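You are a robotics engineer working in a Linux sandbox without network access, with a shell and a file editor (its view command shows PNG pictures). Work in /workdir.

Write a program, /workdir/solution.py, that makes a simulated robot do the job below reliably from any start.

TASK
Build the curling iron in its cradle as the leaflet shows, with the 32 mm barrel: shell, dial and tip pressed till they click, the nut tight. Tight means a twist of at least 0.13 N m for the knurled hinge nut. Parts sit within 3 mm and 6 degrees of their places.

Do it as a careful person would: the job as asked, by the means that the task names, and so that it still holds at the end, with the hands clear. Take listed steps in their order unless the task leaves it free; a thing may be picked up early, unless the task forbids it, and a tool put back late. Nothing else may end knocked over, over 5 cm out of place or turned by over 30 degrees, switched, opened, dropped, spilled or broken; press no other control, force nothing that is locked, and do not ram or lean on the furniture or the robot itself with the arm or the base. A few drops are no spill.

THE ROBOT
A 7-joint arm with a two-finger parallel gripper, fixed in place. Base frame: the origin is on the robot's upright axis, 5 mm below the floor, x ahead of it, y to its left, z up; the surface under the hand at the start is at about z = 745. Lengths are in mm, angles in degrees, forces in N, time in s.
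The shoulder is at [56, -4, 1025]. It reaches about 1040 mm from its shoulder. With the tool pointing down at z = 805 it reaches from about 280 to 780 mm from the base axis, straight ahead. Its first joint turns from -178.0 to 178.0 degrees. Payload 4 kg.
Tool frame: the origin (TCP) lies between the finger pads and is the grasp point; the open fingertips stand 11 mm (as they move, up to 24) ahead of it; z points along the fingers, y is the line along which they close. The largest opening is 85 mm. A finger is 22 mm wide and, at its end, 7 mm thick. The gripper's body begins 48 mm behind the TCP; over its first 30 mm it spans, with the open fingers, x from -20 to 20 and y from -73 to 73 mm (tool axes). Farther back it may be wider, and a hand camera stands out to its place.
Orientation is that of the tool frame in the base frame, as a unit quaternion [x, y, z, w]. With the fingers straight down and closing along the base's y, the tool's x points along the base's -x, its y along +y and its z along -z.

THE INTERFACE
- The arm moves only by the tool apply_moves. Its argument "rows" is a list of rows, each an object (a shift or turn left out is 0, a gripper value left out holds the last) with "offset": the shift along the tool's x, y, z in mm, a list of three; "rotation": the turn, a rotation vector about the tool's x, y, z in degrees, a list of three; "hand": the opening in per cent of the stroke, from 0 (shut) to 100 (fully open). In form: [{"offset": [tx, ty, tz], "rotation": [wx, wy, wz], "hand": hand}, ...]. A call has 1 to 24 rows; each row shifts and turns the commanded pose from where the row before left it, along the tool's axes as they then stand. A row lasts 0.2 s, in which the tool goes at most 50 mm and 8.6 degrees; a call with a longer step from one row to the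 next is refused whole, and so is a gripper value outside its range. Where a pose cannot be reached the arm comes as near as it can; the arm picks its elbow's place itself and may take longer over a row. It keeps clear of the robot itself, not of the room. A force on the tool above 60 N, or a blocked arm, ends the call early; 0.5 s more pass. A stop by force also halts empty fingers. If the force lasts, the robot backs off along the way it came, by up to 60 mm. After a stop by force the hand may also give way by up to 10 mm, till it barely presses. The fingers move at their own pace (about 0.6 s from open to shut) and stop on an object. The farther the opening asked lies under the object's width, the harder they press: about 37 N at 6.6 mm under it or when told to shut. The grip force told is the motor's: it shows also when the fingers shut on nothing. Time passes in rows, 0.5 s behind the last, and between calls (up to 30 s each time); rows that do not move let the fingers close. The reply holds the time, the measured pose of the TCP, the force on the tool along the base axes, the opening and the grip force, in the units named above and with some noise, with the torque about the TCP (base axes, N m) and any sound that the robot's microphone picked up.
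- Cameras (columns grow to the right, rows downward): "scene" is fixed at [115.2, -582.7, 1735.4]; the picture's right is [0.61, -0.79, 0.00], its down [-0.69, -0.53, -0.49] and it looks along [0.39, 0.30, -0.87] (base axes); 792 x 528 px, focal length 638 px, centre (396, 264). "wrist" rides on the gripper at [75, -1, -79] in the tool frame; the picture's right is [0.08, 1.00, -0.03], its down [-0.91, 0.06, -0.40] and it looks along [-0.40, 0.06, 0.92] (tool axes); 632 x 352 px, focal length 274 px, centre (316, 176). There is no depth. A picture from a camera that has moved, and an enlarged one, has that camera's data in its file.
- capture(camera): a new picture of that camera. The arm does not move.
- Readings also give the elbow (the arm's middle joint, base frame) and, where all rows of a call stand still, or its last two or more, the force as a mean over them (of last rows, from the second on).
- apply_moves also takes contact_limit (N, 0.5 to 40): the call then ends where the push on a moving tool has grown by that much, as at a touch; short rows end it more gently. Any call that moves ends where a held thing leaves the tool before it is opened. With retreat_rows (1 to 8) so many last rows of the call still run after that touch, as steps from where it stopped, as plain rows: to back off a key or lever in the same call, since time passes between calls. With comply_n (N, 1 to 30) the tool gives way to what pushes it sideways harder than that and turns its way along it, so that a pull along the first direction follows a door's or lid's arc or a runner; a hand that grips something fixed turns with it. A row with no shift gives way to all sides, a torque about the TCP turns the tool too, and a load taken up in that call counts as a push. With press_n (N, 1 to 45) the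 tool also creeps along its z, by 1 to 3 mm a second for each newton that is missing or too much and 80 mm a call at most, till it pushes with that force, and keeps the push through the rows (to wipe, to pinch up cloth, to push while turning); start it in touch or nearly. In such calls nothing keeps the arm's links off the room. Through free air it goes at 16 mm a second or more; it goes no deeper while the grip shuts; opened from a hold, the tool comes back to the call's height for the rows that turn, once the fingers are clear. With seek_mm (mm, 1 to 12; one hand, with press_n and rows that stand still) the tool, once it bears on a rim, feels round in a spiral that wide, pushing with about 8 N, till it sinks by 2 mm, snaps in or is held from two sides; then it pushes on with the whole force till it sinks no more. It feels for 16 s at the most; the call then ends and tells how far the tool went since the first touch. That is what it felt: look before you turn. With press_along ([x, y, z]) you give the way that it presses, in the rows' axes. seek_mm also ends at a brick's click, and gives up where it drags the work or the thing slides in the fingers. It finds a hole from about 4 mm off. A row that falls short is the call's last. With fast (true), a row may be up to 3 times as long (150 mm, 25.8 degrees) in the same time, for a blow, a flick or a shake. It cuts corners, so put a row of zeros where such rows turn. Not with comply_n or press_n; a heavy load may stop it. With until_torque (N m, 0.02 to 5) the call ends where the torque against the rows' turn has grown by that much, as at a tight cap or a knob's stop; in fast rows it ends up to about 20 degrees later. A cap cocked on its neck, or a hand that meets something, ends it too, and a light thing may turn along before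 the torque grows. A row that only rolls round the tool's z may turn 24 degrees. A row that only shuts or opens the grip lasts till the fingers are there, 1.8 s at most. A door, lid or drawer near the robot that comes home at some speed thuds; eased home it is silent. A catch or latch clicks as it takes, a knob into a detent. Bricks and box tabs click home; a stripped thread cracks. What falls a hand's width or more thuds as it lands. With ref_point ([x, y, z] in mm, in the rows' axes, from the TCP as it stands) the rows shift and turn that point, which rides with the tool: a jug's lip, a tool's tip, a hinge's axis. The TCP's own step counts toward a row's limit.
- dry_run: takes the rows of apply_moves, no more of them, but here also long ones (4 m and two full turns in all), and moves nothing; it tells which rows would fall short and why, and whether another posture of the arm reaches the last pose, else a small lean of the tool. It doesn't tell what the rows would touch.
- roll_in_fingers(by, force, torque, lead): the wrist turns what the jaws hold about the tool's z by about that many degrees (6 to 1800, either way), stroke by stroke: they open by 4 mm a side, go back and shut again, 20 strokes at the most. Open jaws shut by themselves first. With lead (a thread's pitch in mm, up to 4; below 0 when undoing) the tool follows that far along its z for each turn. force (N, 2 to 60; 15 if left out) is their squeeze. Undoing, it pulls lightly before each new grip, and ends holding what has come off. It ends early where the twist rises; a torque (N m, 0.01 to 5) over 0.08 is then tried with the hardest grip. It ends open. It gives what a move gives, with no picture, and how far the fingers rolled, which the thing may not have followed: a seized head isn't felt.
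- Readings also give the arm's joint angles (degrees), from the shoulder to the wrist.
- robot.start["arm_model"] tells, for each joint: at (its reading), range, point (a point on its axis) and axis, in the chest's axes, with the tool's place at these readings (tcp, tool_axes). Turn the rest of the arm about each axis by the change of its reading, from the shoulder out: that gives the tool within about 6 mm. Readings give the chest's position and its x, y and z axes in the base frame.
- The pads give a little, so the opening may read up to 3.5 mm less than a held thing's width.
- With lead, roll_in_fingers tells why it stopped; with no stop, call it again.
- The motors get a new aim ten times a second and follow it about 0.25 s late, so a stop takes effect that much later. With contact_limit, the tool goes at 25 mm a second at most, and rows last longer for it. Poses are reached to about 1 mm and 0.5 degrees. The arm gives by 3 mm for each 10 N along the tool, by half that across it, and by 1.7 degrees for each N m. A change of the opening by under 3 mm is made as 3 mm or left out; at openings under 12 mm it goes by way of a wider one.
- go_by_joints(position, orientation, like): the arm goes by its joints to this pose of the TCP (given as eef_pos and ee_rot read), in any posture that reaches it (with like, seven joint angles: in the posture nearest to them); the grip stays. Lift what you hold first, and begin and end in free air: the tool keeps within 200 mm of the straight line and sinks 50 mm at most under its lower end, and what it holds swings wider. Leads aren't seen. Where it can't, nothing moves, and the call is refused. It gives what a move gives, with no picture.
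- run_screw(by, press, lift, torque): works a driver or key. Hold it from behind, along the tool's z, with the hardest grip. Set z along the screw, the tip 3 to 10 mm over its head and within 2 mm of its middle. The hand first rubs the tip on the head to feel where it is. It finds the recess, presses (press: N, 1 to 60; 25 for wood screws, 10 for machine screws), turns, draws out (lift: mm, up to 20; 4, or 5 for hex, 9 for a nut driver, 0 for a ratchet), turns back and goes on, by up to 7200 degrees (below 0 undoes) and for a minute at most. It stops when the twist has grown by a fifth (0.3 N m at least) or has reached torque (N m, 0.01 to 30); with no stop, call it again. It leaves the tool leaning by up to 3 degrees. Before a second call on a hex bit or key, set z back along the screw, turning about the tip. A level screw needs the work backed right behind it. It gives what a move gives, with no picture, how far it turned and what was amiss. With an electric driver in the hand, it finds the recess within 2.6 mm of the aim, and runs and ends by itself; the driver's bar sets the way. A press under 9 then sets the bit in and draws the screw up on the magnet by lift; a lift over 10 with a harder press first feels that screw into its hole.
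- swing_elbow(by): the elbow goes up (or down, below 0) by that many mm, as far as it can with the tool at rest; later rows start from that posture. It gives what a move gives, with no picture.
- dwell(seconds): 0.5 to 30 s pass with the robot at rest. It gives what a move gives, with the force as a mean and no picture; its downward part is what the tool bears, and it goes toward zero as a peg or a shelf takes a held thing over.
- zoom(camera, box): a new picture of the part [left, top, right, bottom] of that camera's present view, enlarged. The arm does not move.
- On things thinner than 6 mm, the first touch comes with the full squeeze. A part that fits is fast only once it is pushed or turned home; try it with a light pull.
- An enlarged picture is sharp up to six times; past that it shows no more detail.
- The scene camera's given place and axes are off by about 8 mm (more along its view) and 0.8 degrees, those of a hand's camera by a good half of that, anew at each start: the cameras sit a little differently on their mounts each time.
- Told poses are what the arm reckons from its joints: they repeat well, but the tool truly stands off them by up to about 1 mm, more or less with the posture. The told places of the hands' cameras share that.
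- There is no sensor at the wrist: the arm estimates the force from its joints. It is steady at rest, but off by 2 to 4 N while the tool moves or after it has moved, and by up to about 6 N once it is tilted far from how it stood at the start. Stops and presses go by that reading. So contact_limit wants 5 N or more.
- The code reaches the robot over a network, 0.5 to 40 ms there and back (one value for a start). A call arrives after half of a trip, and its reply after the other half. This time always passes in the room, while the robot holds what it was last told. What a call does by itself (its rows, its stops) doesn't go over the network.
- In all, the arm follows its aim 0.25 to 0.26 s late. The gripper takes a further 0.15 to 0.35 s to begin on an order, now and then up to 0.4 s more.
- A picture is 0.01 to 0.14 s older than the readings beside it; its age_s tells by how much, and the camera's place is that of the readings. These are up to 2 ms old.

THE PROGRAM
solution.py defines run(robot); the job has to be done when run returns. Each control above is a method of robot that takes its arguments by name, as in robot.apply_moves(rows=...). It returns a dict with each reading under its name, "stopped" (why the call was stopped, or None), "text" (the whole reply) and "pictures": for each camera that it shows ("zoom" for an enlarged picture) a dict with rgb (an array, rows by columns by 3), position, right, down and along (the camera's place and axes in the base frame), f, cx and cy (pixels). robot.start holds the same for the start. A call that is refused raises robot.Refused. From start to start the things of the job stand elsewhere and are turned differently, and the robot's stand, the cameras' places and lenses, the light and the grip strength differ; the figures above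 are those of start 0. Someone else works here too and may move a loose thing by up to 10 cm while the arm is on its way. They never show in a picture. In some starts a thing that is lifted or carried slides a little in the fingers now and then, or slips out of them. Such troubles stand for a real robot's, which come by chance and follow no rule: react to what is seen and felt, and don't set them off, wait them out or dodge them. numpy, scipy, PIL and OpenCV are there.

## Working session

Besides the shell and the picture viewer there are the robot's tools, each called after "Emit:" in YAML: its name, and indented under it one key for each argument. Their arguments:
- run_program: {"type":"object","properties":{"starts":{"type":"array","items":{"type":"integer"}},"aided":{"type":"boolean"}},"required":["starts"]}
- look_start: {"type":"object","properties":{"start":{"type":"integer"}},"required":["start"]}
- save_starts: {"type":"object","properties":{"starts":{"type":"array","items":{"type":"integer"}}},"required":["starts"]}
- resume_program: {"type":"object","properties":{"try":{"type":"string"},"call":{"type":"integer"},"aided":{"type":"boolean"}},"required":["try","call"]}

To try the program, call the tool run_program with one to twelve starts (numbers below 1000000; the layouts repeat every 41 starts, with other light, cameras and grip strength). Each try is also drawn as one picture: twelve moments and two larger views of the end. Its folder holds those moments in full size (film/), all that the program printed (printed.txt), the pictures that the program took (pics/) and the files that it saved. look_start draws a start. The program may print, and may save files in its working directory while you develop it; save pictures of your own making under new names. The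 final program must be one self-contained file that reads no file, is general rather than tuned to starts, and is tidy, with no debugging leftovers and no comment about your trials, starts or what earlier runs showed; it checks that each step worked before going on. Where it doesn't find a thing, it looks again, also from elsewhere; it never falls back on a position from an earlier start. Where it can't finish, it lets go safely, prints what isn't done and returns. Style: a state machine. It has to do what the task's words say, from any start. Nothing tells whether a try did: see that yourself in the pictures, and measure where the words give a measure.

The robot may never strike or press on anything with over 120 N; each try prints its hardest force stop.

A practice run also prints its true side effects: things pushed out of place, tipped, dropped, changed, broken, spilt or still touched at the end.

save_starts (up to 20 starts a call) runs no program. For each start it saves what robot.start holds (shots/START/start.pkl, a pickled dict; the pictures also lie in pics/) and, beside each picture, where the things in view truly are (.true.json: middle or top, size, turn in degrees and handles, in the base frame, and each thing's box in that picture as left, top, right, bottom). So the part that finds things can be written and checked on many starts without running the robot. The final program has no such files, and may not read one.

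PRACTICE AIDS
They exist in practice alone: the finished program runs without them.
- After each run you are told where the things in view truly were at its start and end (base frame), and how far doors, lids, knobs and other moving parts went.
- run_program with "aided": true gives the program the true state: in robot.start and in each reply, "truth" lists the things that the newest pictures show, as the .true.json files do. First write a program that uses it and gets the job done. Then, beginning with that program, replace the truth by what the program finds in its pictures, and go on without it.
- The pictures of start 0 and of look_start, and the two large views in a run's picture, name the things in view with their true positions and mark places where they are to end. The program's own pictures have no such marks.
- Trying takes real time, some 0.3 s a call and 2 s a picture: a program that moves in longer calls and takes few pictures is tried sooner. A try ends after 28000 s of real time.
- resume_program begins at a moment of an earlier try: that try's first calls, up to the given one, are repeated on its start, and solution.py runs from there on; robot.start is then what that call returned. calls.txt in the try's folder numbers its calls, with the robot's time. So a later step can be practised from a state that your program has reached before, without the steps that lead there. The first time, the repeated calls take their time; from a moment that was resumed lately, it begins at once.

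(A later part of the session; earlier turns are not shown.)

```bash
cd /workdir && ls tmp runs | head -120; for f in tmp/ed.py tmp/lg.sh tmp/tr.py tmp/v.py tmp/res.py tmp/p1.py tmp/d.py; do echo "=== $f"; cat $f; done
```

```text
runs:
002_start0
003_start0
004_start0
005_start0
006_start14
007_start14
008_start14
009_start14
010_start14
011_start14
012_start14
013_start14
014_start14
015_start14
016_start14
017_start0
018_start1
018_start10
018_start2
018_start3
018_start4
018_start5
018_start6
018_start7
018_start8
018_start9
019_start11
019_start12
019_start13
019_start14
019_start15
019_start16
019_start17
019_start18
019_start19
020_start13
020_start19
021_start14
021_start2
022_start14
023_start13
023_start14
023_start2
023_start3
024_start14
025_start14
026_start14
027_start14
028_start14
029_start13

tmp:
_res.py
a.png
b.png
c.png
c0.pkl
c1.pkl
c2.pkl
d.py
dev.py
e1.py
e2.py
e3.py
e4.py
e5.py
ed.py
leaf.png
leaf.py
leaf_a.png
leaf_b.png
leaf_c.png
leaf_d.png
lg.sh
lint.py
m1.py
m2.py
m3.py
m4.py
m5.py
m6.py
m7.py
mont.py
o1
o2
p1.py
parts.pkl
res.py
s0.py
s1.py
s2.py
s3.py
s4.py
s5.py
s6.py
s7.py
s8.py
tab.py
tab2.py
tr.py
v.py
x1.py
x2.py
x3.py
x4.py
x5.py
x6.py
x7.py
x8.py
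y6.py
y7.py
y8.py
=== tmp/ed.py
def sub(f,*pairs):
    p='/workdir/src/%s.py'%f if '/' not in f else f
    s=open(p).read()
    for a,b in zip(pairs[::2],pairs[1::2]):
        if isinstance(a,tuple):
            i=s.index(a[0]);j=s.index(a[1],i+1) if a[1] else len(s);s=s[:i]+b+s[j:]
        else:
            assert s.count(a)==1,(s.count(a),a);s=s.replace(a,b)
    open(p,'w').write(s)
=== tmp/lg.sh
#!/bin/sh
# lg.sh RUN_START 'from regex' N
d=$(echo $1 | sed 's/_/_start/'); awk "/$2/{f=1} f" /workdir/runs/$d/log.txt | head -${3:-30} | sed 's/stopped in row/r/; s/apply //; s/  */ /g' | cut -c1-150
=== tmp/tr.py
# truth at each check, in cradle-level heights
exec(open('/workdir/tmp/d.py').read())
for run in sys.argv[1:]:
    L=load_log(run);S=pickle.load(open(rundir(run)+'/snaps.pkl','rb'));C=S[-1]['at']['cradle'];last={}
    for i,e in enumerate(L):
        out=[]
        for t in e['truth'] or []:
            p=apply(inv(C),t['centre'])
            if abs(p[1]+10)<45 and abs(p[0])<220 and 'foot_top_z' in t:
                v=np.r_[p[:2],np.array(t['foot_top_z'])-C[2,3],t.get('tilt',0)]
                if t['name'] not in last or abs(v-last[t['name']]).max()>1.5:
                    out.append('%s %s y%d'%(t['name'].split()[-1] if 'shell' not in t['name'] else t['name'][:5],v.round(1).tolist(),wrap(t['yaw']-heading(C[:,0]))));last[t['name']]=v
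        if out: print(run,i,e['state'],e['part'],'|','; '.join(out))
=== tmp/v.py
# v.py run pattern... [run pattern...]: overlays of logged fits
exec(open('/workdir/tmp/d.py').read())
ims=[]
for a in sys.argv[1:]:
    if re.fullmatch(r'\d\d\d_\d+',a): run=a;L=load_log(run);continue
    if re.fullmatch(r'[\d,]+',a): a='^('+a.replace(',','|')+'):'
    for i,e in enumerate(L):
        key='%d:%s:%s'%(i,e['name'],e['tag'])
        if re.search(a,key):
            for m in e['shots']:
                s=load_shot(run,m);s.hiders+=[(BY[n].shape,K) for n,K in e['hiders']]
                ims.append(label(overlay(s,[(SH[e['name']],e['T'])]),run+' '+key+' %.2f'%e['share']))
print(len(ims));mont(ims[:12],'/workdir/tmp/a.png',3 if len(ims)>4 else 2,gain=False,w=int(os.environ.get('W',0)) or None)
=== tmp/res.py
# res.py RUN STATE PARTNAME [k] [extra files]: build a solution that resumes there
import sys,pickle,glob,os,base64,zlib
a=sys.argv[1].split('_');d=glob.glob('/workdir/runs/%03d_'%int(a[0])+('start'+a[1] if len(a)>1 else '*'))[0]
S=[s for s in pickle.load(open(d+'/snaps.pkl','rb')) if s['state']==sys.argv[2] and sys.argv[3] in (s['todo']+['end'])[0]]
rest=sys.argv[4:];k=int(rest.pop(0)) if rest and rest[0].lstrip('-').isdigit() else 0
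S=S[k]
open('/workdir/tmp/_res.py','w').write("\nimport base64,zlib\nRESUME = pickle.loads(zlib.decompress(base64.b64decode(%r)))\n"%base64.b64encode(zlib.compress(pickle.dumps(S))))
os.system('/workdir/build.sh dev.py ../tmp/_res.py '+' '.join('../'+r for r in rest));print(os.path.basename(d),S['n'])
=== tmp/p1.py
# offline test of the planner
exec(open('/workdir/tmp/d.py').read())
F=pickle.load(open('data/fix.pkl','rb'))
for s in map(int,sys.argv[1:]):
    shots,T,z,tr=survey(s,F[s][0]);T['cradle']=F[s][1];T['tip']=match(shots,TIP,T['tip']).pose;t=time.time()
    k=Kinematics(pickle.load(open(f'shots/{s}/start.pkl','rb')));b=Bench(k);b.table=z
    for n in T: b.note(TH[n],T[n])
    A=k.from_polar((500,0,1100,-90,0,0));out=[]
    for part in STEPS:
      try:
        for again in range(3):
            g=b.grasp(part,b.at[part])
            if not g: raise Trouble('NOGRASP')
            G=b.at[part]@g.tool;hand=[(hand_shape(g.opening),np.eye(4))];room=b.room(hand[0][0],G,part)
            r=b.route(A,backed(G,90),hand);b.at.pop(part);A=raised(G,25);H=inv(g.tool);load=[(hand_shape(round(g.width)),np.eye(4)),(part.shape,H)]
            if room<6: out.append('%s room %.1f'%(part.name,room))
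            if g.final: break
            P=b.free_place(part,H,A,g.opening);b.route(A,raised(P@g.tool,20),load);b.at[part]=P;A=raised(P@g.tool,60)
            out.append('%s w%d/%d lean%s by %.0f'%(part.name,g.width,g.opening,Rotation.from_matrix(g.tool[:3,:3]@rot(180*X)).as_euler('ZYX',degrees=True).round(),norm((P@g.tool-G)[:2,3])))
        S=b.at[part.host]@pose(part.seat)
        if part in(BUTTON,NUT): S=S@flat(yaw=180-heading(g.tool[:,0]))
        B=raised(pose(-part.entry*b.at[part.host][:3,:3]@part.way)@S@g.tool,18);r=b.route(A,B,load)
        top=max((x@H)[2,3] for x in r)-z
        if top>100: out.append('%s high %.0f'%(part.name,top))
        A=raised(S@g.tool,60)
      except Trouble as e: out.append('%s !!%s'%(part.name,e))
      b.at[part]=b.at[part.host]@pose(part.seat)
    print(s,'%.0fs'%(time.time()-t),'; '.join(out),flush=True)
=== tmp/d.py
import sys,os,json,glob; sys.path.insert(0,'/workdir/tmp')
for f in os.environ.get('SRC','head vision models find parts arm plan job').split():
    if os.path.exists(f'/workdir/src/{f}.py'): exec(open(f'/workdir/src/{f}.py').read())
import pickle,time
from mont import mont
np.set_printoptions(precision=2,suppress=True,linewidth=170)
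SH=dict(lower=lower_shell_shape(),barrel=barrel_shape(),board=board_shape(),swivel=swivel_shape(),button=button_shape(),upper=upper_shell_shape(),dial=dial_shape(),clamp=clamp_shape(),nut=nut_shape(),tip=tip_shape(),cradle=cradle_shape())
def xyy(T): return np.r_[T[:3,3],Rotation.from_matrix(T[:3,:3]).as_euler('ZYX',degrees=True)]
def bright(rgb):
    im=np.ascontiguousarray(rgb[...,::-1]); return (np.clip(im/np.percentile(im,99.5),0,1)**0.7*255).astype(np.uint8)
import re
def rundir(n):
    a=str(n).split('_');return glob.glob('/workdir/runs/%03d_'%int(a[0])+('start'+a[1] if len(a)>1 else '*'))[0]
@lru_cache(None)
def picfiles(run):
    d=rundir(run);f=sorted(glob.glob(d+'/pics/*.png'),key=lambda s:int(os.path.basename(s).split('_')[0]))
    f=[x[:-4] for x in f if not os.path.basename(x).startswith('000')]
    calls=[int(l.split()[0]) for l in open(d+'/calls.txt') if l.split()[-1] in('zoom','capture')]
    return f,dict(zip(calls,f))
def picture(run,m):
    f,byc=picfiles(run);b=f[m['k']-1] if 'k' in m else byc[m['n']]
    p=json.load(open(b+'.json'));p['rgb']=cv2.imread(b+'.png')[...,::-1];return p
def load_shot(run,m,fix=None):
    s=Shot(picture(run,m),m['fix'] if fix is None else fix,[(hand_shape(round(m['gap'])),m['T'])]);s.meta=m;return s
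def load_log(run): return pickle.load(open(rundir(run)+'/log.pkl','rb'))
def overlay(shot,items,k=1):
    im=cv2.resize(bright(shot.rgb),None,fx=k,fy=k,interpolation=cv2.INTER_CUBIC)
    for shape,T in items:
        e=Edges(shot,shape,T,1,3000)
        if not e.n: continue
        o,w=e.nearest(0,.4)
        for (u,v),oo,ww in zip(e.uv,o,w):
            good=ww>.2 and abs(oo)<.35+.5*e.pixel
            cv2.circle(im,(int(((u+.5)*k-.5)*16),int(((v+.5)*k-.5)*16)),16,(0,255,0) if good else (255,0,255),-1,cv2.LINE_AA,4)
    return im
def label(im,t):
    cv2.putText(im,t,(4,14),0,.5,(0,0,0),3);cv2.putText(im,t,(4,14),0,.5,(0,255,255),1);return im

NAMES={'lower handle shell':('lower',flat(14,0)),'medium barrel':('barrel',flat(yaw=180)@flat(57)),'thin barrel':('thin',flat(yaw=180)@flat(57)),'thick barrel':('thick',flat(yaw=180)@flat(57)),'control board':('board',flat()),'cord swivel':('swivel',flat(-15.5)),'power button':('button',flat()),'iron clamp':('clamp',flat(-23,16.5)),'upper handle shell':('upper',flat()),'heat dial':('dial',flat()),'knurled hinge nut':('nut',flat()),'cool tip':('tip',flat()),'leaflet':('leaflet',flat())}
SH.update(thin=barrel_shape(12.5),thick=barrel_shape(19),leaflet=leaflet_shape())
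def survey(s,fix=np.eye(4)):
    P=pickle.load(open(f'/workdir/data/survey{s}.pkl','rb'));tr={}
    for p in P:
        for t in p['truth'] or []: tr[t['name']]=t
    z=np.median([t['foot_top_z'][0] for n,t in tr.items() if n in NAMES])
    T={NAMES[n][0]:flat(*t['centre'][:2],z,t['yaw'])@NAMES[n][1] for n,t in tr.items() if n in NAMES}
    shots=[Shot(p,fix,[(hand_shape(round(p['gap'])),p['T'])]) for p in P]
    return shots,T,z,tr
TH=dict(lower=LOWER,barrel=BARREL,thin=THIN_BARREL,thick=THICK_BARREL,board=BOARD,swivel=SWIVEL,button=BUTTON,clamp=CLAMP,upper=UPPER,dial=DIAL,nut=NUT,tip=TIP,leaflet=LEAFLET,cradle=CRADLE)
SH.update({t.name:t.shape for t in TH.values()});BY={t.name:t for t in TH.values()}
```

View /workdir/tmp/leaf.png

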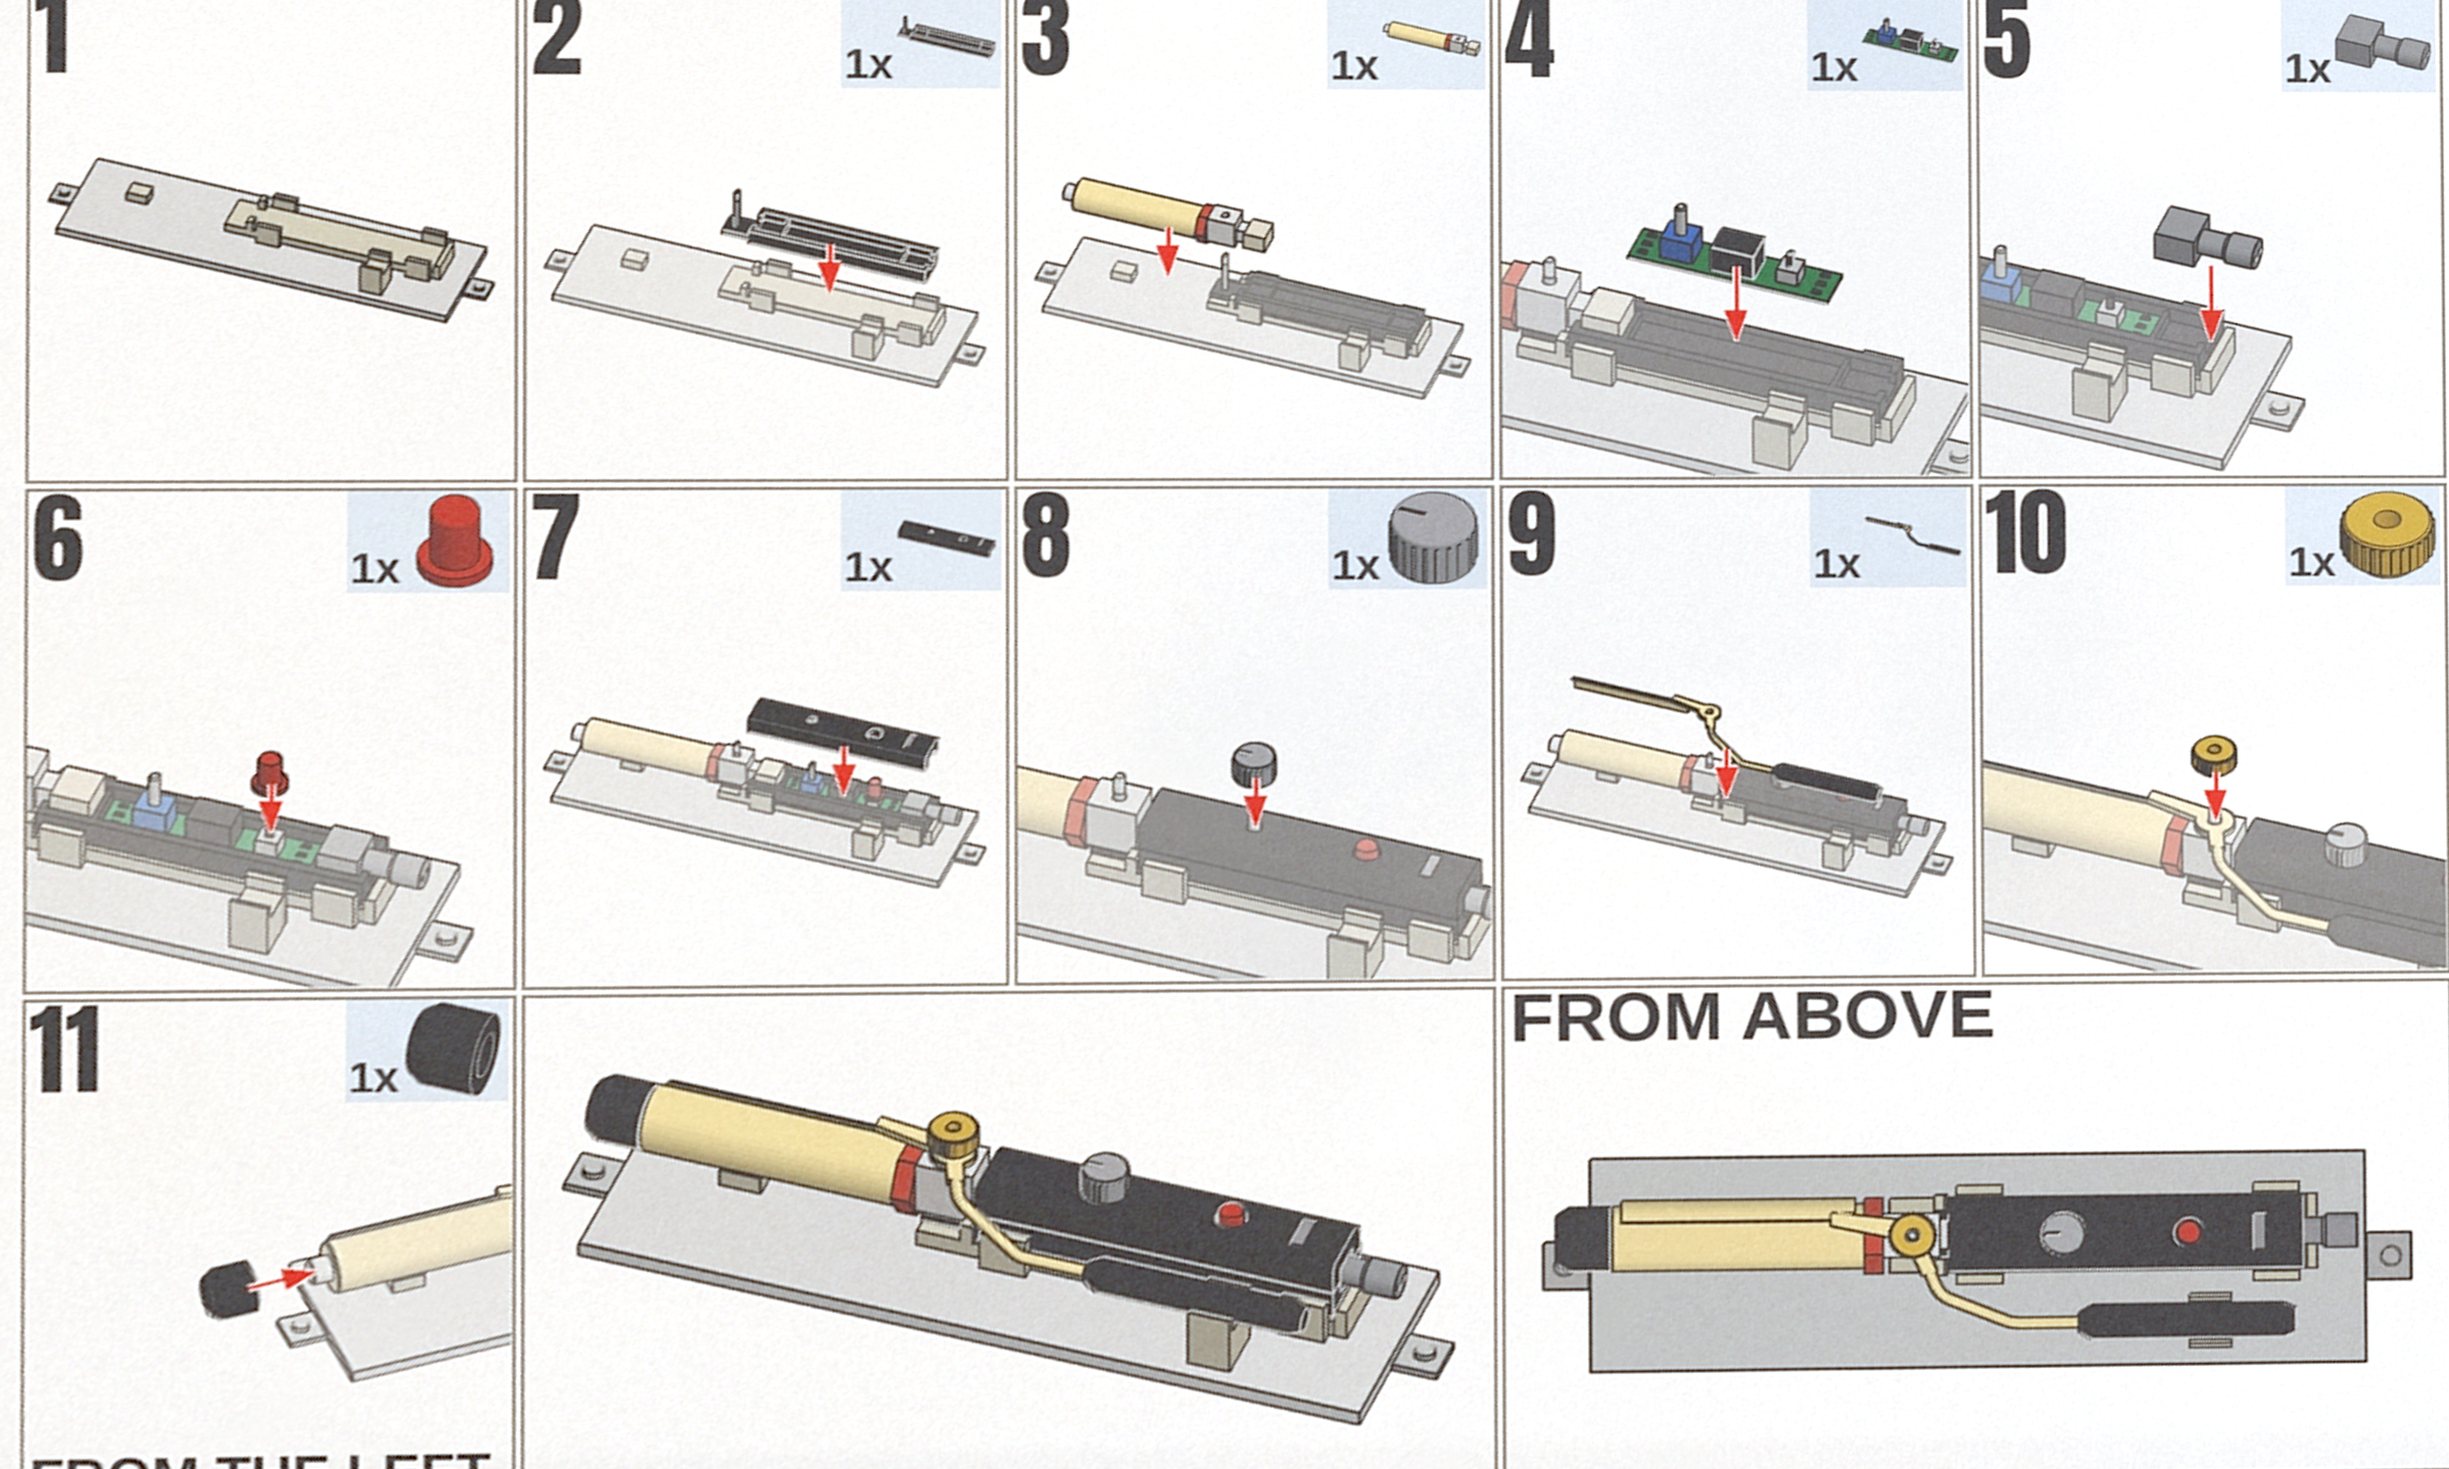

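View /workdir/start0/pics/000_scene.png

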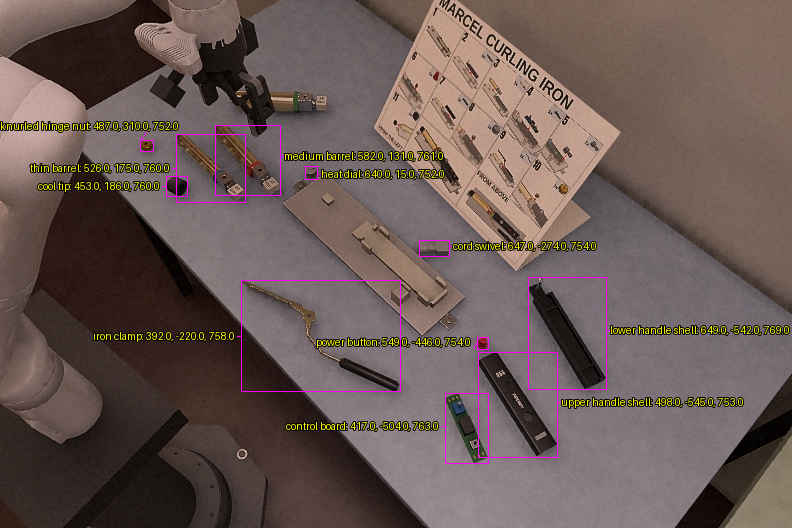

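```bash
cd /workdir && for f in tmp/x6.py tmp/x7.py tmp/x8.py; do echo "=== $f"; cat $f; done; tmp/lg.sh 023_13 'CARRY swivel' 140
```

```text
=== tmp/x6.py

import pickle
def run(robot):
    arm = Arm(robot); k = arm.kinematics; out = []
    arm.jump(k.from_polar((470, -20, 1050, -30, 0, 0)))
    T = down((500, -150, 900), 84)
    arm.follow(k.arc(arm.aim, T)); arm.raise_elbow()
    R = T[:3, :3]; cmd = np.zeros(3); P0 = arm.pose
    def go(tag, *ds, **o):
        nonlocal cmd
        r = arm.call('apply_moves', rows=[{'offset': (R.T @ np.array(d, float)).tolist()} for d in ds], **o)
        cmd = cmd + np.sum(ds, 0)
        out.append((tag, cmd.copy(), change(P0, arm.pose, pose(P0[:3, 3])), r['ft_force'], r['joint angles'], r['clock']))
    rad = (T[:3, 3] - k.column) * (1, 1, 0); rad /= norm(rad); tan = np.cross(Z, rad)
    for name, d in (('tan', tan), ('rad', rad), ('z', Z)):
        for s in (1, -1, 1):
            for i in range(9): go(name, s * .25 * d)
    rng = np.random.default_rng(0)
    for i in range(8):
        go('jump', rng.normal(size=3) * (1, 1, 0) + (0, 0, 3))
        amps = np.array([0, 1.2, -1, .8, -.6, .4, -.2, 0])
        go('dither', *[x for a in np.diff(amps) for x in (a * (tan + rad), 0 * tan)])
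        go('down', (0, 0, -1.5), contact_limit=6)
        go('down', (0, 0, -1.5), contact_limit=6)
    pickle.dump((out, rad, tan), open('servo.pkl', 'wb'))
=== tmp/x7.py

def insert(self):
    arm = self.arm; NOW['state'] = 'x'; C = self.bench.at[CRADLE][:3, :3]
    def rep(tag): _print(tag, C.T @ (arm.pose - self.goal)[:3, 3], (C.T @ arm.reply['ft_force']).round(1), 'heard' in arm.reply['text'] or '')
    def tr(): arm.shot(); _print([(t['foot_top_z'], t['tilt']) for t in arm.truth if 'button' in t['name'] or 'board' in t['name']])
    arm.settle(self.short_of_goal(10), self.way); rep('above')
    arm.line(pose(7 * self.way) @ arm.aim, step=1.2, contact_limit=6); rep('tap')
    inward = (arm.kinematics.column - arm.pose[:3, 3]) * (1, 1, 0); inward /= norm(inward)
    for i in range(14):
        A = arm.aim; d = (self.way + .15 * inward) * 1.5
        keep = pose(d) @ A
        arm.follow([pose(d * (j + 1) / 8) @ A @ flat(yaw=y) for j, y in enumerate((8, 16, 8, 0, -8, -16, -8, 0))], contact_limit=40); rep('down')
        if self.missing < -1: break
    tr()
    arm.line(raised(arm.pose, 0)); arm.open(20); arm.line(raised(arm.aim, 30)); tr()
    T = self.seat(BUTTON); s = self.close_ups(BUTTON, T); _print(change(T, refine(s, BUTTON.shape, T, (.3, .3, 3, 0, 0, 0)).pose))
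Job.insert = insert
=== tmp/x8.py

def release(self):
    arm = self.arm; NOW['state'] = 'x'
    def tr(): arm.shot(); return [(t['name'][:6], t['centre'], t['yaw']) for t in arm.truth if 'nut' in t['name'] or 'clamp' in t['name']]
    _print(tr())
    for q in (.13, .2, .2, .26, .32, .4, .5, .65, .8):
        r = arm.call('roll_in_fingers', by=90, force=20, torque=q, lead=1)
        _print(q, r['stopped'], r.get('fingers rolled'), [l for l in r['text'].split('\n') if 'heard' in l], tr())
    self.todo = []
Job.release = release
269 t328 cpu25 CARRY swivel 
 #45 sight_cradle cradle 1 0.97 [ 0.26 0.15 0.19 0. 0. -0. ]
 #46 carry lower shell 2 0.99 [-0.21 0.3 0. -0. -0. 0.16]
 #47 sight_held swivel 2 0.99 [-0.23 0.03 -0.48 0. -1. -0.13]
 #48 sight_held swivel 2 0.98 [-0.22 0.03 0. -0. -0.32 -0.14]
276 t334 cpu25 INSERT swivel 
 280 6 err [0.03 0.02 6.43] F [0.5, 2.2, 0.1] gap 23.6 r 11 
 284 6 err [-0.28 -0.06 6.43] F [-0.3, 0.4, 0.9] gap 23.6 r 6 
 287 6 err [ 0.51 -0.22 6.53] F [-0.9, 0.3, 2.0] gap 23.6 r 5 
 294 6 err [0.04 0.22 6.23] F [-1.2, 0.6, -0.1] gap 23.6 r 7 
 299 6 err [ 0.66 -0.93 -0.47] F [-0.9, 0.1, 1.2] gap 23.6 r 11 
299 t359 cpu25 RELEASE swivel 
302 t362 cpu25 CHECK swivel 
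 #49 sight_cradle cradle 1 0.94 [ 0.23 0.14 -0.17 0. 0. -0. ]
 #50 check swivel 1 0.96 [ 0.64 -0.75 1.1 -0.13 0.13 -0.13]
 #51 check swivel 1 0.93 [ 0.29 -0.71 0. -0. -0. -0.14]
305 t363 cpu25 APPROACH button 
 #52 sight button 1 1.00 [-0.74 -0.34 0. 0. -0. 0. ]
 #53 sight button 1 0.99 [ 0.12 0.02 0.03 0. -0. -0. ]
313 t375 cpu25 TAKE button polar [564. 54. 775. -54. 0. -0.] final True opening 26 width 11.8
 320 F [0.36, 0.7, -0.37] gap 11.5 
 #54 sight_held button 1 0.98 [ 0.16 0.15 -0. -0. 0. 0. ]
323 t384 cpu25 CARRY button 
 #55 sight_cradle cradle 1 1.00 [-0.59 -0.18 -0.09 0. 0. -0.03]
 #56 carry board 2 1.00 [ 0.17 -0.18 0. 0. 0. -0.06]
 #57 sight_held button 1 0.96 [-0.01 -0.14 -0. -0. 0. -0. ]
330 t391 cpu26 INSERT button 
 336 6 err [0.22 0.54 6.69] F [-1.4, 2.4, 2.4] gap 11.5 r 6 
 339 6 err [0.12 0.55 6.79] F [-1.5, 0.7, 2.1] gap 11.5 r 6 
 342 6 err [0.1 0.25 6.69] F [-1.4, 2.8, 0.7] gap 11.5 r 6 
 349 6 err [-0.22 -0.03 7.09] F [-1.3, 0.8, 2.3] gap 11.5 r 6 
 353 6 err [0.4 0.23 6.69] F [0.3, 1.3, 0.2] gap 11.5 r 7 
 358 6 err [0.09 0.05 6.69] F [-0.2, 1.9, 1.9] gap 11.5 r 6 
 361 6 err [ 0.34 -0.57 6.59] F [-1.9, 1.4, 1.7] gap 11.5 r 6 
 367 6 err [-0.02 -0.04 6.79] F [-1.4, 1.9, -0.1] gap 11.5 r 6 
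 370 6 err [-0.24 -0.33 6.59] F [-0.4, 0.7, 1.5] gap 11.5 r 6 
 376 6 err [-0.6 0.3 6.69] F [-1.1, 2.2, 2.4] gap 11.5 r 6 
 379 6 err [-0.3 0.28 6.59] F [-1.6, 1.6, 2.4] gap 11.5 r 6 
 386 6 err [-0.65 -0.5 6.59] F [0.5, 0.4, 1.8] gap 11.5 r 4 
 393 6 err [1.1 0.18 6.59] F [-0.6, 2.8, 1.1] gap 11.5 r 6 
 396 6 err [-0.24 -0.33 6.49] F [-0.1, 1.3, 0.5] gap 11.5 r 6 
 403 6 err [-0.52 -1.41 6.39] F [-1.0, 1.1, 2.2] gap 11.5 r 6 
 410 6 err [-0.25 0.98 6.39] F [-1.5, 0.7, 0.1] gap 11.5 r 7 
 417 6 err [ 1.08 -0.12 6.49] F [0.1, 2.2, -0.8] gap 11.5 r 6 
 422 6 err [ 0.55 -0.49 6.29] F [-1.4, 1.8, 2.2] gap 11.5 r 6 
 428 6 err [ 0.05 -0.45 6.59] F [0.0, 1.0, 0.7] gap 11.5 r 6 
 432 6 err [0.85 0.9 6.39] F [-0.6, 1.8, 1.7] gap 11.5 r 6 
 439 6 err [-0.95 -0.48 6.39] F [-0.4, 1.0, 2.6] gap 11.5 r 5 
 445 6 err [ 0.6 -1.09 6.39] F [-2.2, 0.2, 0.8] gap 11.5 r 5 
 452 6 err [-1.02 -0.07 6.29] F [-2.3, 2.4, 0.9] gap 11.5 r 6 
 459 6 err [ 0.21 -1.06 6.29] F [0.3, 2.3, 1.2] gap 11.5 r 6 
 465 6 err [-0.84 1.12 6.29] F [-0.3, 0.0, 0.5] gap 11.5 r 6 
!! insert: the button does not go in
467 t516 cpu26 RECOVER button 
467 t516 cpu26 SET_DOWN button 
 468 F [-0.3, 0.3, 1.6] gap 11.5 heard: thud
 469 7 F [-1.6, 2.1, 1.5] gap 11.5 r 8 
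471 t524 cpu26 APPROACH button 
 #58 sight button 1 1.00 [ 5.25 -0.14 0. -0. 0. -0. ]
 #59 sight button 1 1.00 [ 0.1 0.09 -0. -0. 0. -0. ]
479 t531 cpu26 TAKE button polar [628. -30. 775. 110. 0. -0.] final True opening 26 width 11.8
 486 F [-0.51, 1.45, 1.54] gap 11.5 
 #60 sight_held button 1 0.99 [-0.36 0.16 -0. -0. 0. -0. ]
489 t540 cpu26 CARRY button 
 #61 sight_cradle cradle 1 0.94 [0.25 0.1 0.09 0. 0. 0.01]
 #62 carry board 2 0.64 [-0.18 0.44 -0. 0. -0. 0.15]
 #63 sight_held button 1 0.97 [ 0.05 0.1 -0. -0. 0. -0. ]
495 t544 cpu27 INSERT button 
 498 6 err [-0.12 -0.14 -4.57] F [-0.3, 1.4, 1.7] gap 11.5 
498 t549 cpu27 RELEASE button 
501 t552 cpu27 CHECK button 
 #64 sight_cradle cradle 1 0.95 [-0.17 0.08 -0.05 0. 0. 0.01]
 #65 check button 1 0.53 [-1.25 -0.72 1.14 -0.26 8.69 -0.06]
 #66 check button 1 0.50 [-0.22 -1.03 -0. 0. -0. 0. ]
504 t553 cpu27 APPROACH upper shell 
 #67 sight upper shell 2 0.99 [ 0.17 -0.39 0.16 -0. -0. 0. ]
 #68 sight upper shell 3 0.99 [-0.02 0.01 0.29 -0. -0. 0.02]
517 t570 cpu27 TAKE upper shell polar [ 696. -51. 768. -129. -0. 0.] final True opening 50 width 35.6
 524 F [-0.04, 2.09, 0.82] gap 36.0 
 #69 sight_held upper shell 3 0.93 [ 0.03 0.24 -0. 0. 0. -0.08]
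529 t578 cpu27 CARRY upper shell 
 #70 sight_cradle cradle 1 0.98 [ 0.11 0. 0.32 0. -0. 0.03]
 #71 carry lower shell 3 0.00 [-0. 0. 0. -0. -0. 0.]
 #72 sight_held upper shell 3 0.97 [ 0.74 0.05 -0.62 0. 1.39 0.34]
 #73 sight_held upper shell 3 0.92 [ 0.3 -0.02 -0. -0. 0.73 0.31]
538 t583 cpu27 INSERT upper shell 
 544 6 err [0.07 0.22 8.44] F [-1.9, 0.2, 1.1] gap 36.0 r 24 
 551 6 err [0.86 0.06 8.94] F [0.0, 2.3, 1.5] gap 36.0 r 7 
 558 6 err [ 0.04 -0.28 9.04] F [-0.9, 1.6, 2.7] gap 36.0 r 5 
 562 6 err [-0.5 0.56 8.84] F [-0.4, 1.1, 1.9] gap 36.0 r 6 
 569 6 err [-0.37 1.05 8.64] F [-0.3, 3.2, 2.0] gap 36.0 r 6 
 573 6 err [0.16 0.01 9.04] F [-2.1, 1.9, 1.2] gap 36.0 r 6 
 578 6 err [-0.54 0.06 9.04] F [0.1, 0.5, 1.9] gap 36.0 r 7 
 583 6 err [-0.05 -0.08 8.74] F [-0.2, 1.7, 1.0] gap 36.0 r 6 
 586 6 err [ 0.82 -0.54 8.84] F [-2.1, 1.7, 2.3] gap 36.0 r 6 
 593 6 err [-0.3 -0.76 9.24] F [0.0, -0.4, 0.4] gap 36.0 r 5 
 600 6 err [-0.07 1.03 8.94] F [-1.2, 0.1, 3.4] gap 36.0 r 7 
 605 6 err [0.68 1.58 8.94] F [-0.8, 2.0, 1.0] gap 36.0 r 5 
 612 6 err [0.44 1.09 8.54] F [-2.0, 1.1, 0.5] gap 36.0 r 6 
 619 6 err [ 0.52 -0.52 9.24] F [0.3, 1.3, 1.6] gap 36.0 r 6 
 623 6 err [-0.72 0.37 8.74] F [-1.2, 2.0, 1.3] gap 36.0 r 8 
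 628 6 err [-1.2 -0.69 8.54] F [-1.7, 0.5, 0.8] gap 36.0 r 7 
 632 6 err [0.52 0.78 8.64] F [-0.6, -0.3, 2.1] gap 36.0 r 5 
 636 6 err [ 0.73 -0.33 8.94] F [0.7, -0.1, 0.9] gap 36.0 r 6 
 643 6 err [ 0.31 -0.7 9.04] F [-1.2, 0.8, 0.1] gap 36.0 r 5 
 650 6 err [-1.75 -0.05 9.04] F [0.7, 1.4, 2.9] gap 36.0 r 6 
 655 6 err [-0.55 -0.04 8.84] F [-2.9, 2.1, 1.3] gap 36.0 r 6 
 658 6 err [ 0.08 -1.09 8.94] F [-0.4, 0.9, 1.4] gap 36.0 r 6 
 663 6 err [0.88 0.26 1.94] F [-0.8, 0.9, 0.1] gap 36.0 r 12 
663 t701 cpu28 PRESS upper shell 
 664 12 err [0.98 0.25 1.84] F [-1.8, 0.9, -0.3] gap 36.0 r 6 
 665 20 err [1.09 0.34 1.84] F [-1.9, 0.8, 2.1] gap 36.0 r 9 
 666 30 err [ 1.46 -0.09 0.74] F [-2.9, 1.5, 0.6] gap 36.0 r 12 heard: snap
666 t708 cpu28 RELEASE upper shell 
669 t711 cpu28 CHECK upper shell 
 #74 sight_cradle cradle 1 0.99 [-0.11 0.15 0.11 0. 0. -0.02]
 #75 check upper shell 3 0.99 [ 1.34 -0.34 2.02 -0.54 -0.76 0.17]
 #76 check upper shell 3 0.95 [ 0.66 -0.35 0. -0. 0. 0.32]
674 t712 cpu28 APPROACH dial 
 #77 sight dial 1 1.00 [-0.52 0.09 0.03 0. -0. 0. ]
 #78 sight dial 1 1.00 [-0.01 -0.07 0.01 -0. 0. 0. ]
682 t722 cpu28 TAKE dial polar [343. 33. 769. -33. 0. 0.] final True opening 36 width 21.5
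 686 F [-0.3, 0.52, 0.46] gap 21.6 
 #79 sight_held dial 1 0.99 [ 0.55 0.11 0. 0. -0. 0. ]
689 t729 cpu28 CARRY dial 
 #80 sight_cradle cradle 1 0.91 [ 0.05 -0.46 -0.79 0. 0. 0.04]
 #81 carry board 2 0.74 [ 0.65 -0.33 0. 0. 0. 0.01]
 #82 sight_held dial 1 0.99 [-0.07 0.05 0. -0. 0. 0. ]
696 t735 cpu28 INSERT dial 
 698 6 err [ 0.02 -0.1 -0.27] F [-2.0, 2.2, 2.1] gap 21.6 r 15 
698 t740 cpu28 PRESS dial 
 699 12 err [-0.22 0.72 0.03] F [-0.3, 0.2, 1.9] gap 21.6 r 6 
 700 20 err [-0.02 0.71 0.03] F [-0.7, 1.7, 1.4] gap 21.6 r 9 
 701 30 err [-0.11 0.81 -0.07] F [-0.3, 1.4, 3.2] gap 21.6 r 12 
 702 40 err [-0.12 0.71 -0.17] F [-2.4, 1.5, 4.1] gap 21.6 r 15 
!! NO SNAP
702 t750 cpu28 RELEASE dial 
705 t754 cpu28 CHECK dial 
 #83 sight_cradle cradle 1 0.94 [ 0.15 0.22 -0.18 -0. -0. -0.01]
 #84 check dial 1 1.00 [-0.35 0.43 0.36 0.1 -0.01 -0. ]
```

```bash
cd /workdir && for r in 023_2 023_3 023_13; do echo == $r; tmp/lg.sh $r 'TAKE clamp' 62 | grep -v 'sight nut\|sight tip' | cut -c1-130; done
```

```text
== 023_2
== 023_3
440 t486 cpu30 TAKE clamp polar [397. -61. 758. 130. 0. 0.] final True opening 19 width 5.4
 445 F [0.27, -1.53, 2.87] gap 5.6 
 #84 sight_held clamp 3 0.89 [ 0.55 -0.01 -0. -0. 0. -0.14]
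450 t493 cpu30 CARRY clamp 
 #85 sight_cradle cradle 1 0.96 [-0.11 -0.06 -0.06 0. -0. -0.01]
 #86 carry lower shell 3 0.92 [ 0.1 -1.23 0. 0. 0. -0.16]
 #87 sight_held clamp 3 0.94 [ 0.26 -0.15 -0.27 -0. 0.37 -0.17]
 #88 sight_held clamp 3 0.93 [ 0.19 -0.12 -0.22 0. 0.2 -0.12]
459 t497 cpu30 INSERT clamp 
 465 6 err [ 0.44 0.25 -0.29] F [1.4, -1.6, 2.8] gap 5.6 r 21 
465 t506 cpu30 RELEASE clamp 
468 t509 cpu30 CHECK clamp 
 #89 sight_cradle cradle 1 0.95 [ 0.12 0.03 -0.1 -0. 0. 0. ]
 #90 check clamp 3 0.68 [ 2.33 3.21 -5. 1.21 -2.92 -1.11]
 #91 check clamp 3 0.56 [ 1.44 0.59 -0. 0. 0. 0.14]
473 t510 cpu30 APPROACH nut 
481 t520 cpu30 TAKE nut polar [532. -71. 760. 71. 0. -0.] final True opening 36 width 21.5
 488 F [0.97, -2.89, 2.0] gap 22.8 
 #94 sight_held nut 1 0.99 [ 0.52 0.12 0. -0. 0. 0. ]
491 t528 cpu30 CARRY nut 
 #95 sight_cradle cradle 1 0.91 [-0.32 -0.12 -0.12 -0. 0. -0.02]
 #96 carry lower shell 2 0.82 [ 0.4 -0.15 0. -0. 0. 0.03]
 #97 sight_held nut 1 0.99 [-0.01 0.02 -0. -0. 0. 0. ]
497 t532 cpu31 INSERT nut 
 503 6 err [ 0.34 0.57 10.26] F [1.9, -2.8, 2.4] gap 22.8 r 7 
 506 6 err [ 0.38 1.07 10.06] F [1.1, -4.2, 2.0] gap 22.8 r 7 
 511 6 err [-0.23 0.91 9.86] F [2.6, -4.2, 2.4] gap 22.8 r 7 
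 514 6 err [-0.04 1.16 9.76] F [2.1, -4.8, 1.9] gap 22.8 r 7 
 519 6 err [0.13 1.26 9.26] F [2.2, -4.4, 2.8] gap 22.4 r 6 
 526 6 err [0.05 1.21 9.56] F [1.1, -3.6, 1.8] gap 22.4 r 7 
 532 6 err [0.57 0.95 8.46] F [0.7, -1.7, 1.2] gap 22.4 r 9 
532 t566 cpu31 SCREW nut 
 533 roll_ err [0.84 0.18 5.06] F [2.13, -3.11, 2.02] gap 34.3 fingers rolled: 1010.0 | strokes: 6
 534 roll_ err [0.16 1.04 4.06] F [0.51, -3.3, 1.19] gap 34.3 fingers rolled: 900.0 | strokes: 6
 535 roll_ err [-0.04 1.16 4.26] F [-1.15, -3.4, 1.36] gap 33.2 the twist at the wrist rose to the torque asked for fingers rolled
535 t752 cpu31 RELEASE nut 
538 t756 cpu31 CHECK nut 
 #98 sight_cradle cradle 1 0.99 [ 0.39 0. 0.49 -0. 0. 0.12]
 #99 check nut 1 1.00 [ 0.84 0.8 2.89 0.26 2. -0.01]
 #100 check nut 1 0.99 [ 0.1 1.87 0. -0. -0. 0. ]
541 t757 cpu31 APPROACH tip 
550 t771 cpu31 TAKE tip polar [544. 18. 761. 25. 0. -0.] final True opening 46 width 31.5
 555 F [0.26, -3.49, 4.02] gap 30.8 
 #103 sight_held tip 1 0.85 [ 0.8 0.15 0. 0. -0. 0.02]
558 t778 cpu31 CARRY tip 
 #104 sight_cradle cradle 1 0.91 [-0.56 0.14 -0.37 0. -0. -0.01]
 #105 carry 32 mm barrel 1 1.00 [ 0. -0.73 0. 0. 0. 0.06]
 #106 sight_held tip 1 0.79 [-0.31 0.01 0.1 0. -0.84 -0.04]
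 #107 sight_held tip 1 0.78 [-0.06 0.02 0. 0. -0.2 -0.02]
563 t782 cpu31 INSERT tip 
 568 6 err [-4.46 -0.79 0.52] F [-0.5, -1.6, -0.3] gap 30.8 r 14 
 569 11 err [-4.37 -0.37 0.52] F [1.5, -2.1, 0.7] gap 30.8 r 8 
569 t790 cpu31 PRESS tip 
 570 12 err [-4.29 -0.68 0.82] F [2.2, -1.1, 0.4] gap 30.8 r 9 
 571 20 err [-3.35 -0.66 1.52] F [1.6, 0.2, 1.5] gap 30.8 r 14 
 572 30 err [-1.16 0.75 5.02] F [1.5, -1.0, 3.3] gap 30.8 r 19 
 573 40 err [-0.02 1.01 8.32] F [3.9, -1.2, 2.3] gap 30.8 r 23 
!! NO SNAP
== 023_13
720 t764 cpu29 TAKE clamp polar [311. -13. 769. 133. 0. 0.] final True opening 19 width 5.4
 727 F [0.83, 0.82, 1.51] gap 5.6 
 #88 sight_held clamp 3 0.91 [ 0.42 0.18 -0. -0. 0. 0.16]
732 t773 cpu29 CARRY clamp 
 #89 sight_cradle cradle 1 0.96 [-0.1 0.03 0.39 0. -0. -0.03]
 #90 carry lower shell 3 0.99 [ 1.03 0.14 -0. 0. 0. 0.1 ]
 #91 sight_held clamp 3 0.93 [ 0.22 -0.29 -0.65 -0. 0.54 -0.18]
 #92 sight_held clamp 3 0.92 [ 0.15 -0.21 -0.46 -0. 0.42 -0.12]
741 t776 cpu29 INSERT clamp 
 747 6 err [0.21 0.29 0.64] F [-0.1, 1.7, 2.5] gap 5.6 r 19 
747 t784 cpu29 RELEASE clamp 
750 t787 cpu29 CHECK clamp 
 #93 sight_cradle cradle 1 0.97 [0.06 0.03 0.05 0. 0. 0.01]
 #94 check clamp 3 0.92 [ 0.32 0.4 0.08 0.03 -0.25 0. ]
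 #95 check clamp 3 0.92 [ 0.39 0.33 0. -0. -0. 0.02]
755 t788 cpu29 APPROACH nut 
763 t799 cpu29 TAKE nut polar [695. -38. 773. 38. 18. -24.] final False opening 36 width 21.5
 766 F [-0.57, 1.71, -0.5] gap 22.9 
767 t804 cpu29 SET_DOWN nut 
771 t811 cpu29 APPROACH nut 
779 t820 cpu30 TAKE nut polar [660. -30. 771. 31. -0. -0.] final True opening 36 width 21.5
 786 F [-1.34, 0.41, 1.07] gap 22.9 
 #100 sight_held nut 1 0.98 [-0.02 0.15 0. 0. 0. 0. ]
789 t829 cpu30 CARRY nut 
 #101 sight_cradle cradle 1 0.99 [ 0.02 -0.03 -0.06 0. 0. -0.03]
 #102 carry lower shell 2 1.00 [0.08 0.34 0. 0. 0. 0.15]
 #103 sight_held nut 1 0.99 [ 0.02 0.02 0. -0. 0. 0. ]
795 t835 cpu30 INSERT nut 
 797 6 err [ 0.07 -0.08 6.97] F [-0.1, 1.9, 1.9] gap 22.9 r 8 
797 t838 cpu30 SCREW nut 
 798 roll_ err [-1.61 -1.06 4.17] F [-0.12, 0.62, 1.71] gap 34.4 fingers rolled: 1020.0 | strokes: 6
 799 roll_ err [ 0.22 -0.69 3.07] F [0.6, 0.14, 0.47] gap 34.4 fingers rolled: 720.0 | strokes: 5
 800 roll_ err [ 0.56 -0.22 2.87] F [-1.15, 0.97, 0.64] gap 33.7 the twist at the wrist rose to the torque asked for fingers rolle
800 t1013 cpu30 RELEASE nut 
803 t1016 cpu30 CHECK nut 
 #104 sight_cradle cradle 1 0.95 [-0.18 0.36 -0.06 0. 0. 0.04]
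 #105 check nut 1 1.00 [ 0.94 0.09 1.11 0.27 -1.71 0.01]
 #106 check nut 1 1.00 [ 0.18 -0.34 0. 0. -0. -0. ]
806 t1017 cpu30 APPROACH tip 
814 t1028 cpu30 TAKE tip polar [ 399. 46. 772. -138. 0. -0.] final True opening 46 width 31.5
 821 F [-0.57, 1.01, 1.42] gap 30.8 
 #109 sight_held tip 1 1.00 [ 0.45 0.09 -0. 0. 0. -0.01]
824 t1036 cpu30 CARRY tip 
 #110 sight_cradle cradle 1 0.97 [-0.02 0.05 0.39 -0. 0. 0.01]
 #111 carry 32 mm barrel 2 0.52 [ 0.3 -0.52 -0. 0. 0. 0.05]
 #112 sight_held tip 1 0.98 [ 0.27 0.02 -0.3 -0. 0.16 -0.01]
 #113 sight_held tip 1 0.98 [ 0.08 0.03 -0. 0. 0.2 -0.02]
830 t1040 cpu30 INSERT tip 
 832 6 err [-9.34 0.15 0.57] F [-0.3, 3.6, -0.8] gap 30.8 r 10 
 839 6 err [-9.47 -0.24 0.17] F [-0.6, 2.9, -0.7] gap 30.8 r 7 
 844 6 err [-9.73 0.28 -0.23] F [-0.8, 1.3, -0.7] gap 30.8 r 8 
 851 6 err [-9.26 -0.06 -0.13] F [-0.7, 1.7, -0.4] gap 30.8 r 7 
 857 6 err [-9.43 0.26 0.87] F [-0.7, 1.8, 0.1] gap 30.8 r 9 
 861 6 err [-9.71 0.58 0.67] F [0.7, 3.0, -0.3] gap 30.8 r 6 
 867 6 err [-9.4 -0.65 -0.03] F [0.7, 1.4, -0.1] gap 30.8 r 8 
 872 6 err [-9.26 -0.16 -0.33] F [1.1, 1.1, 0.6] gap 30.8 r 8 
```

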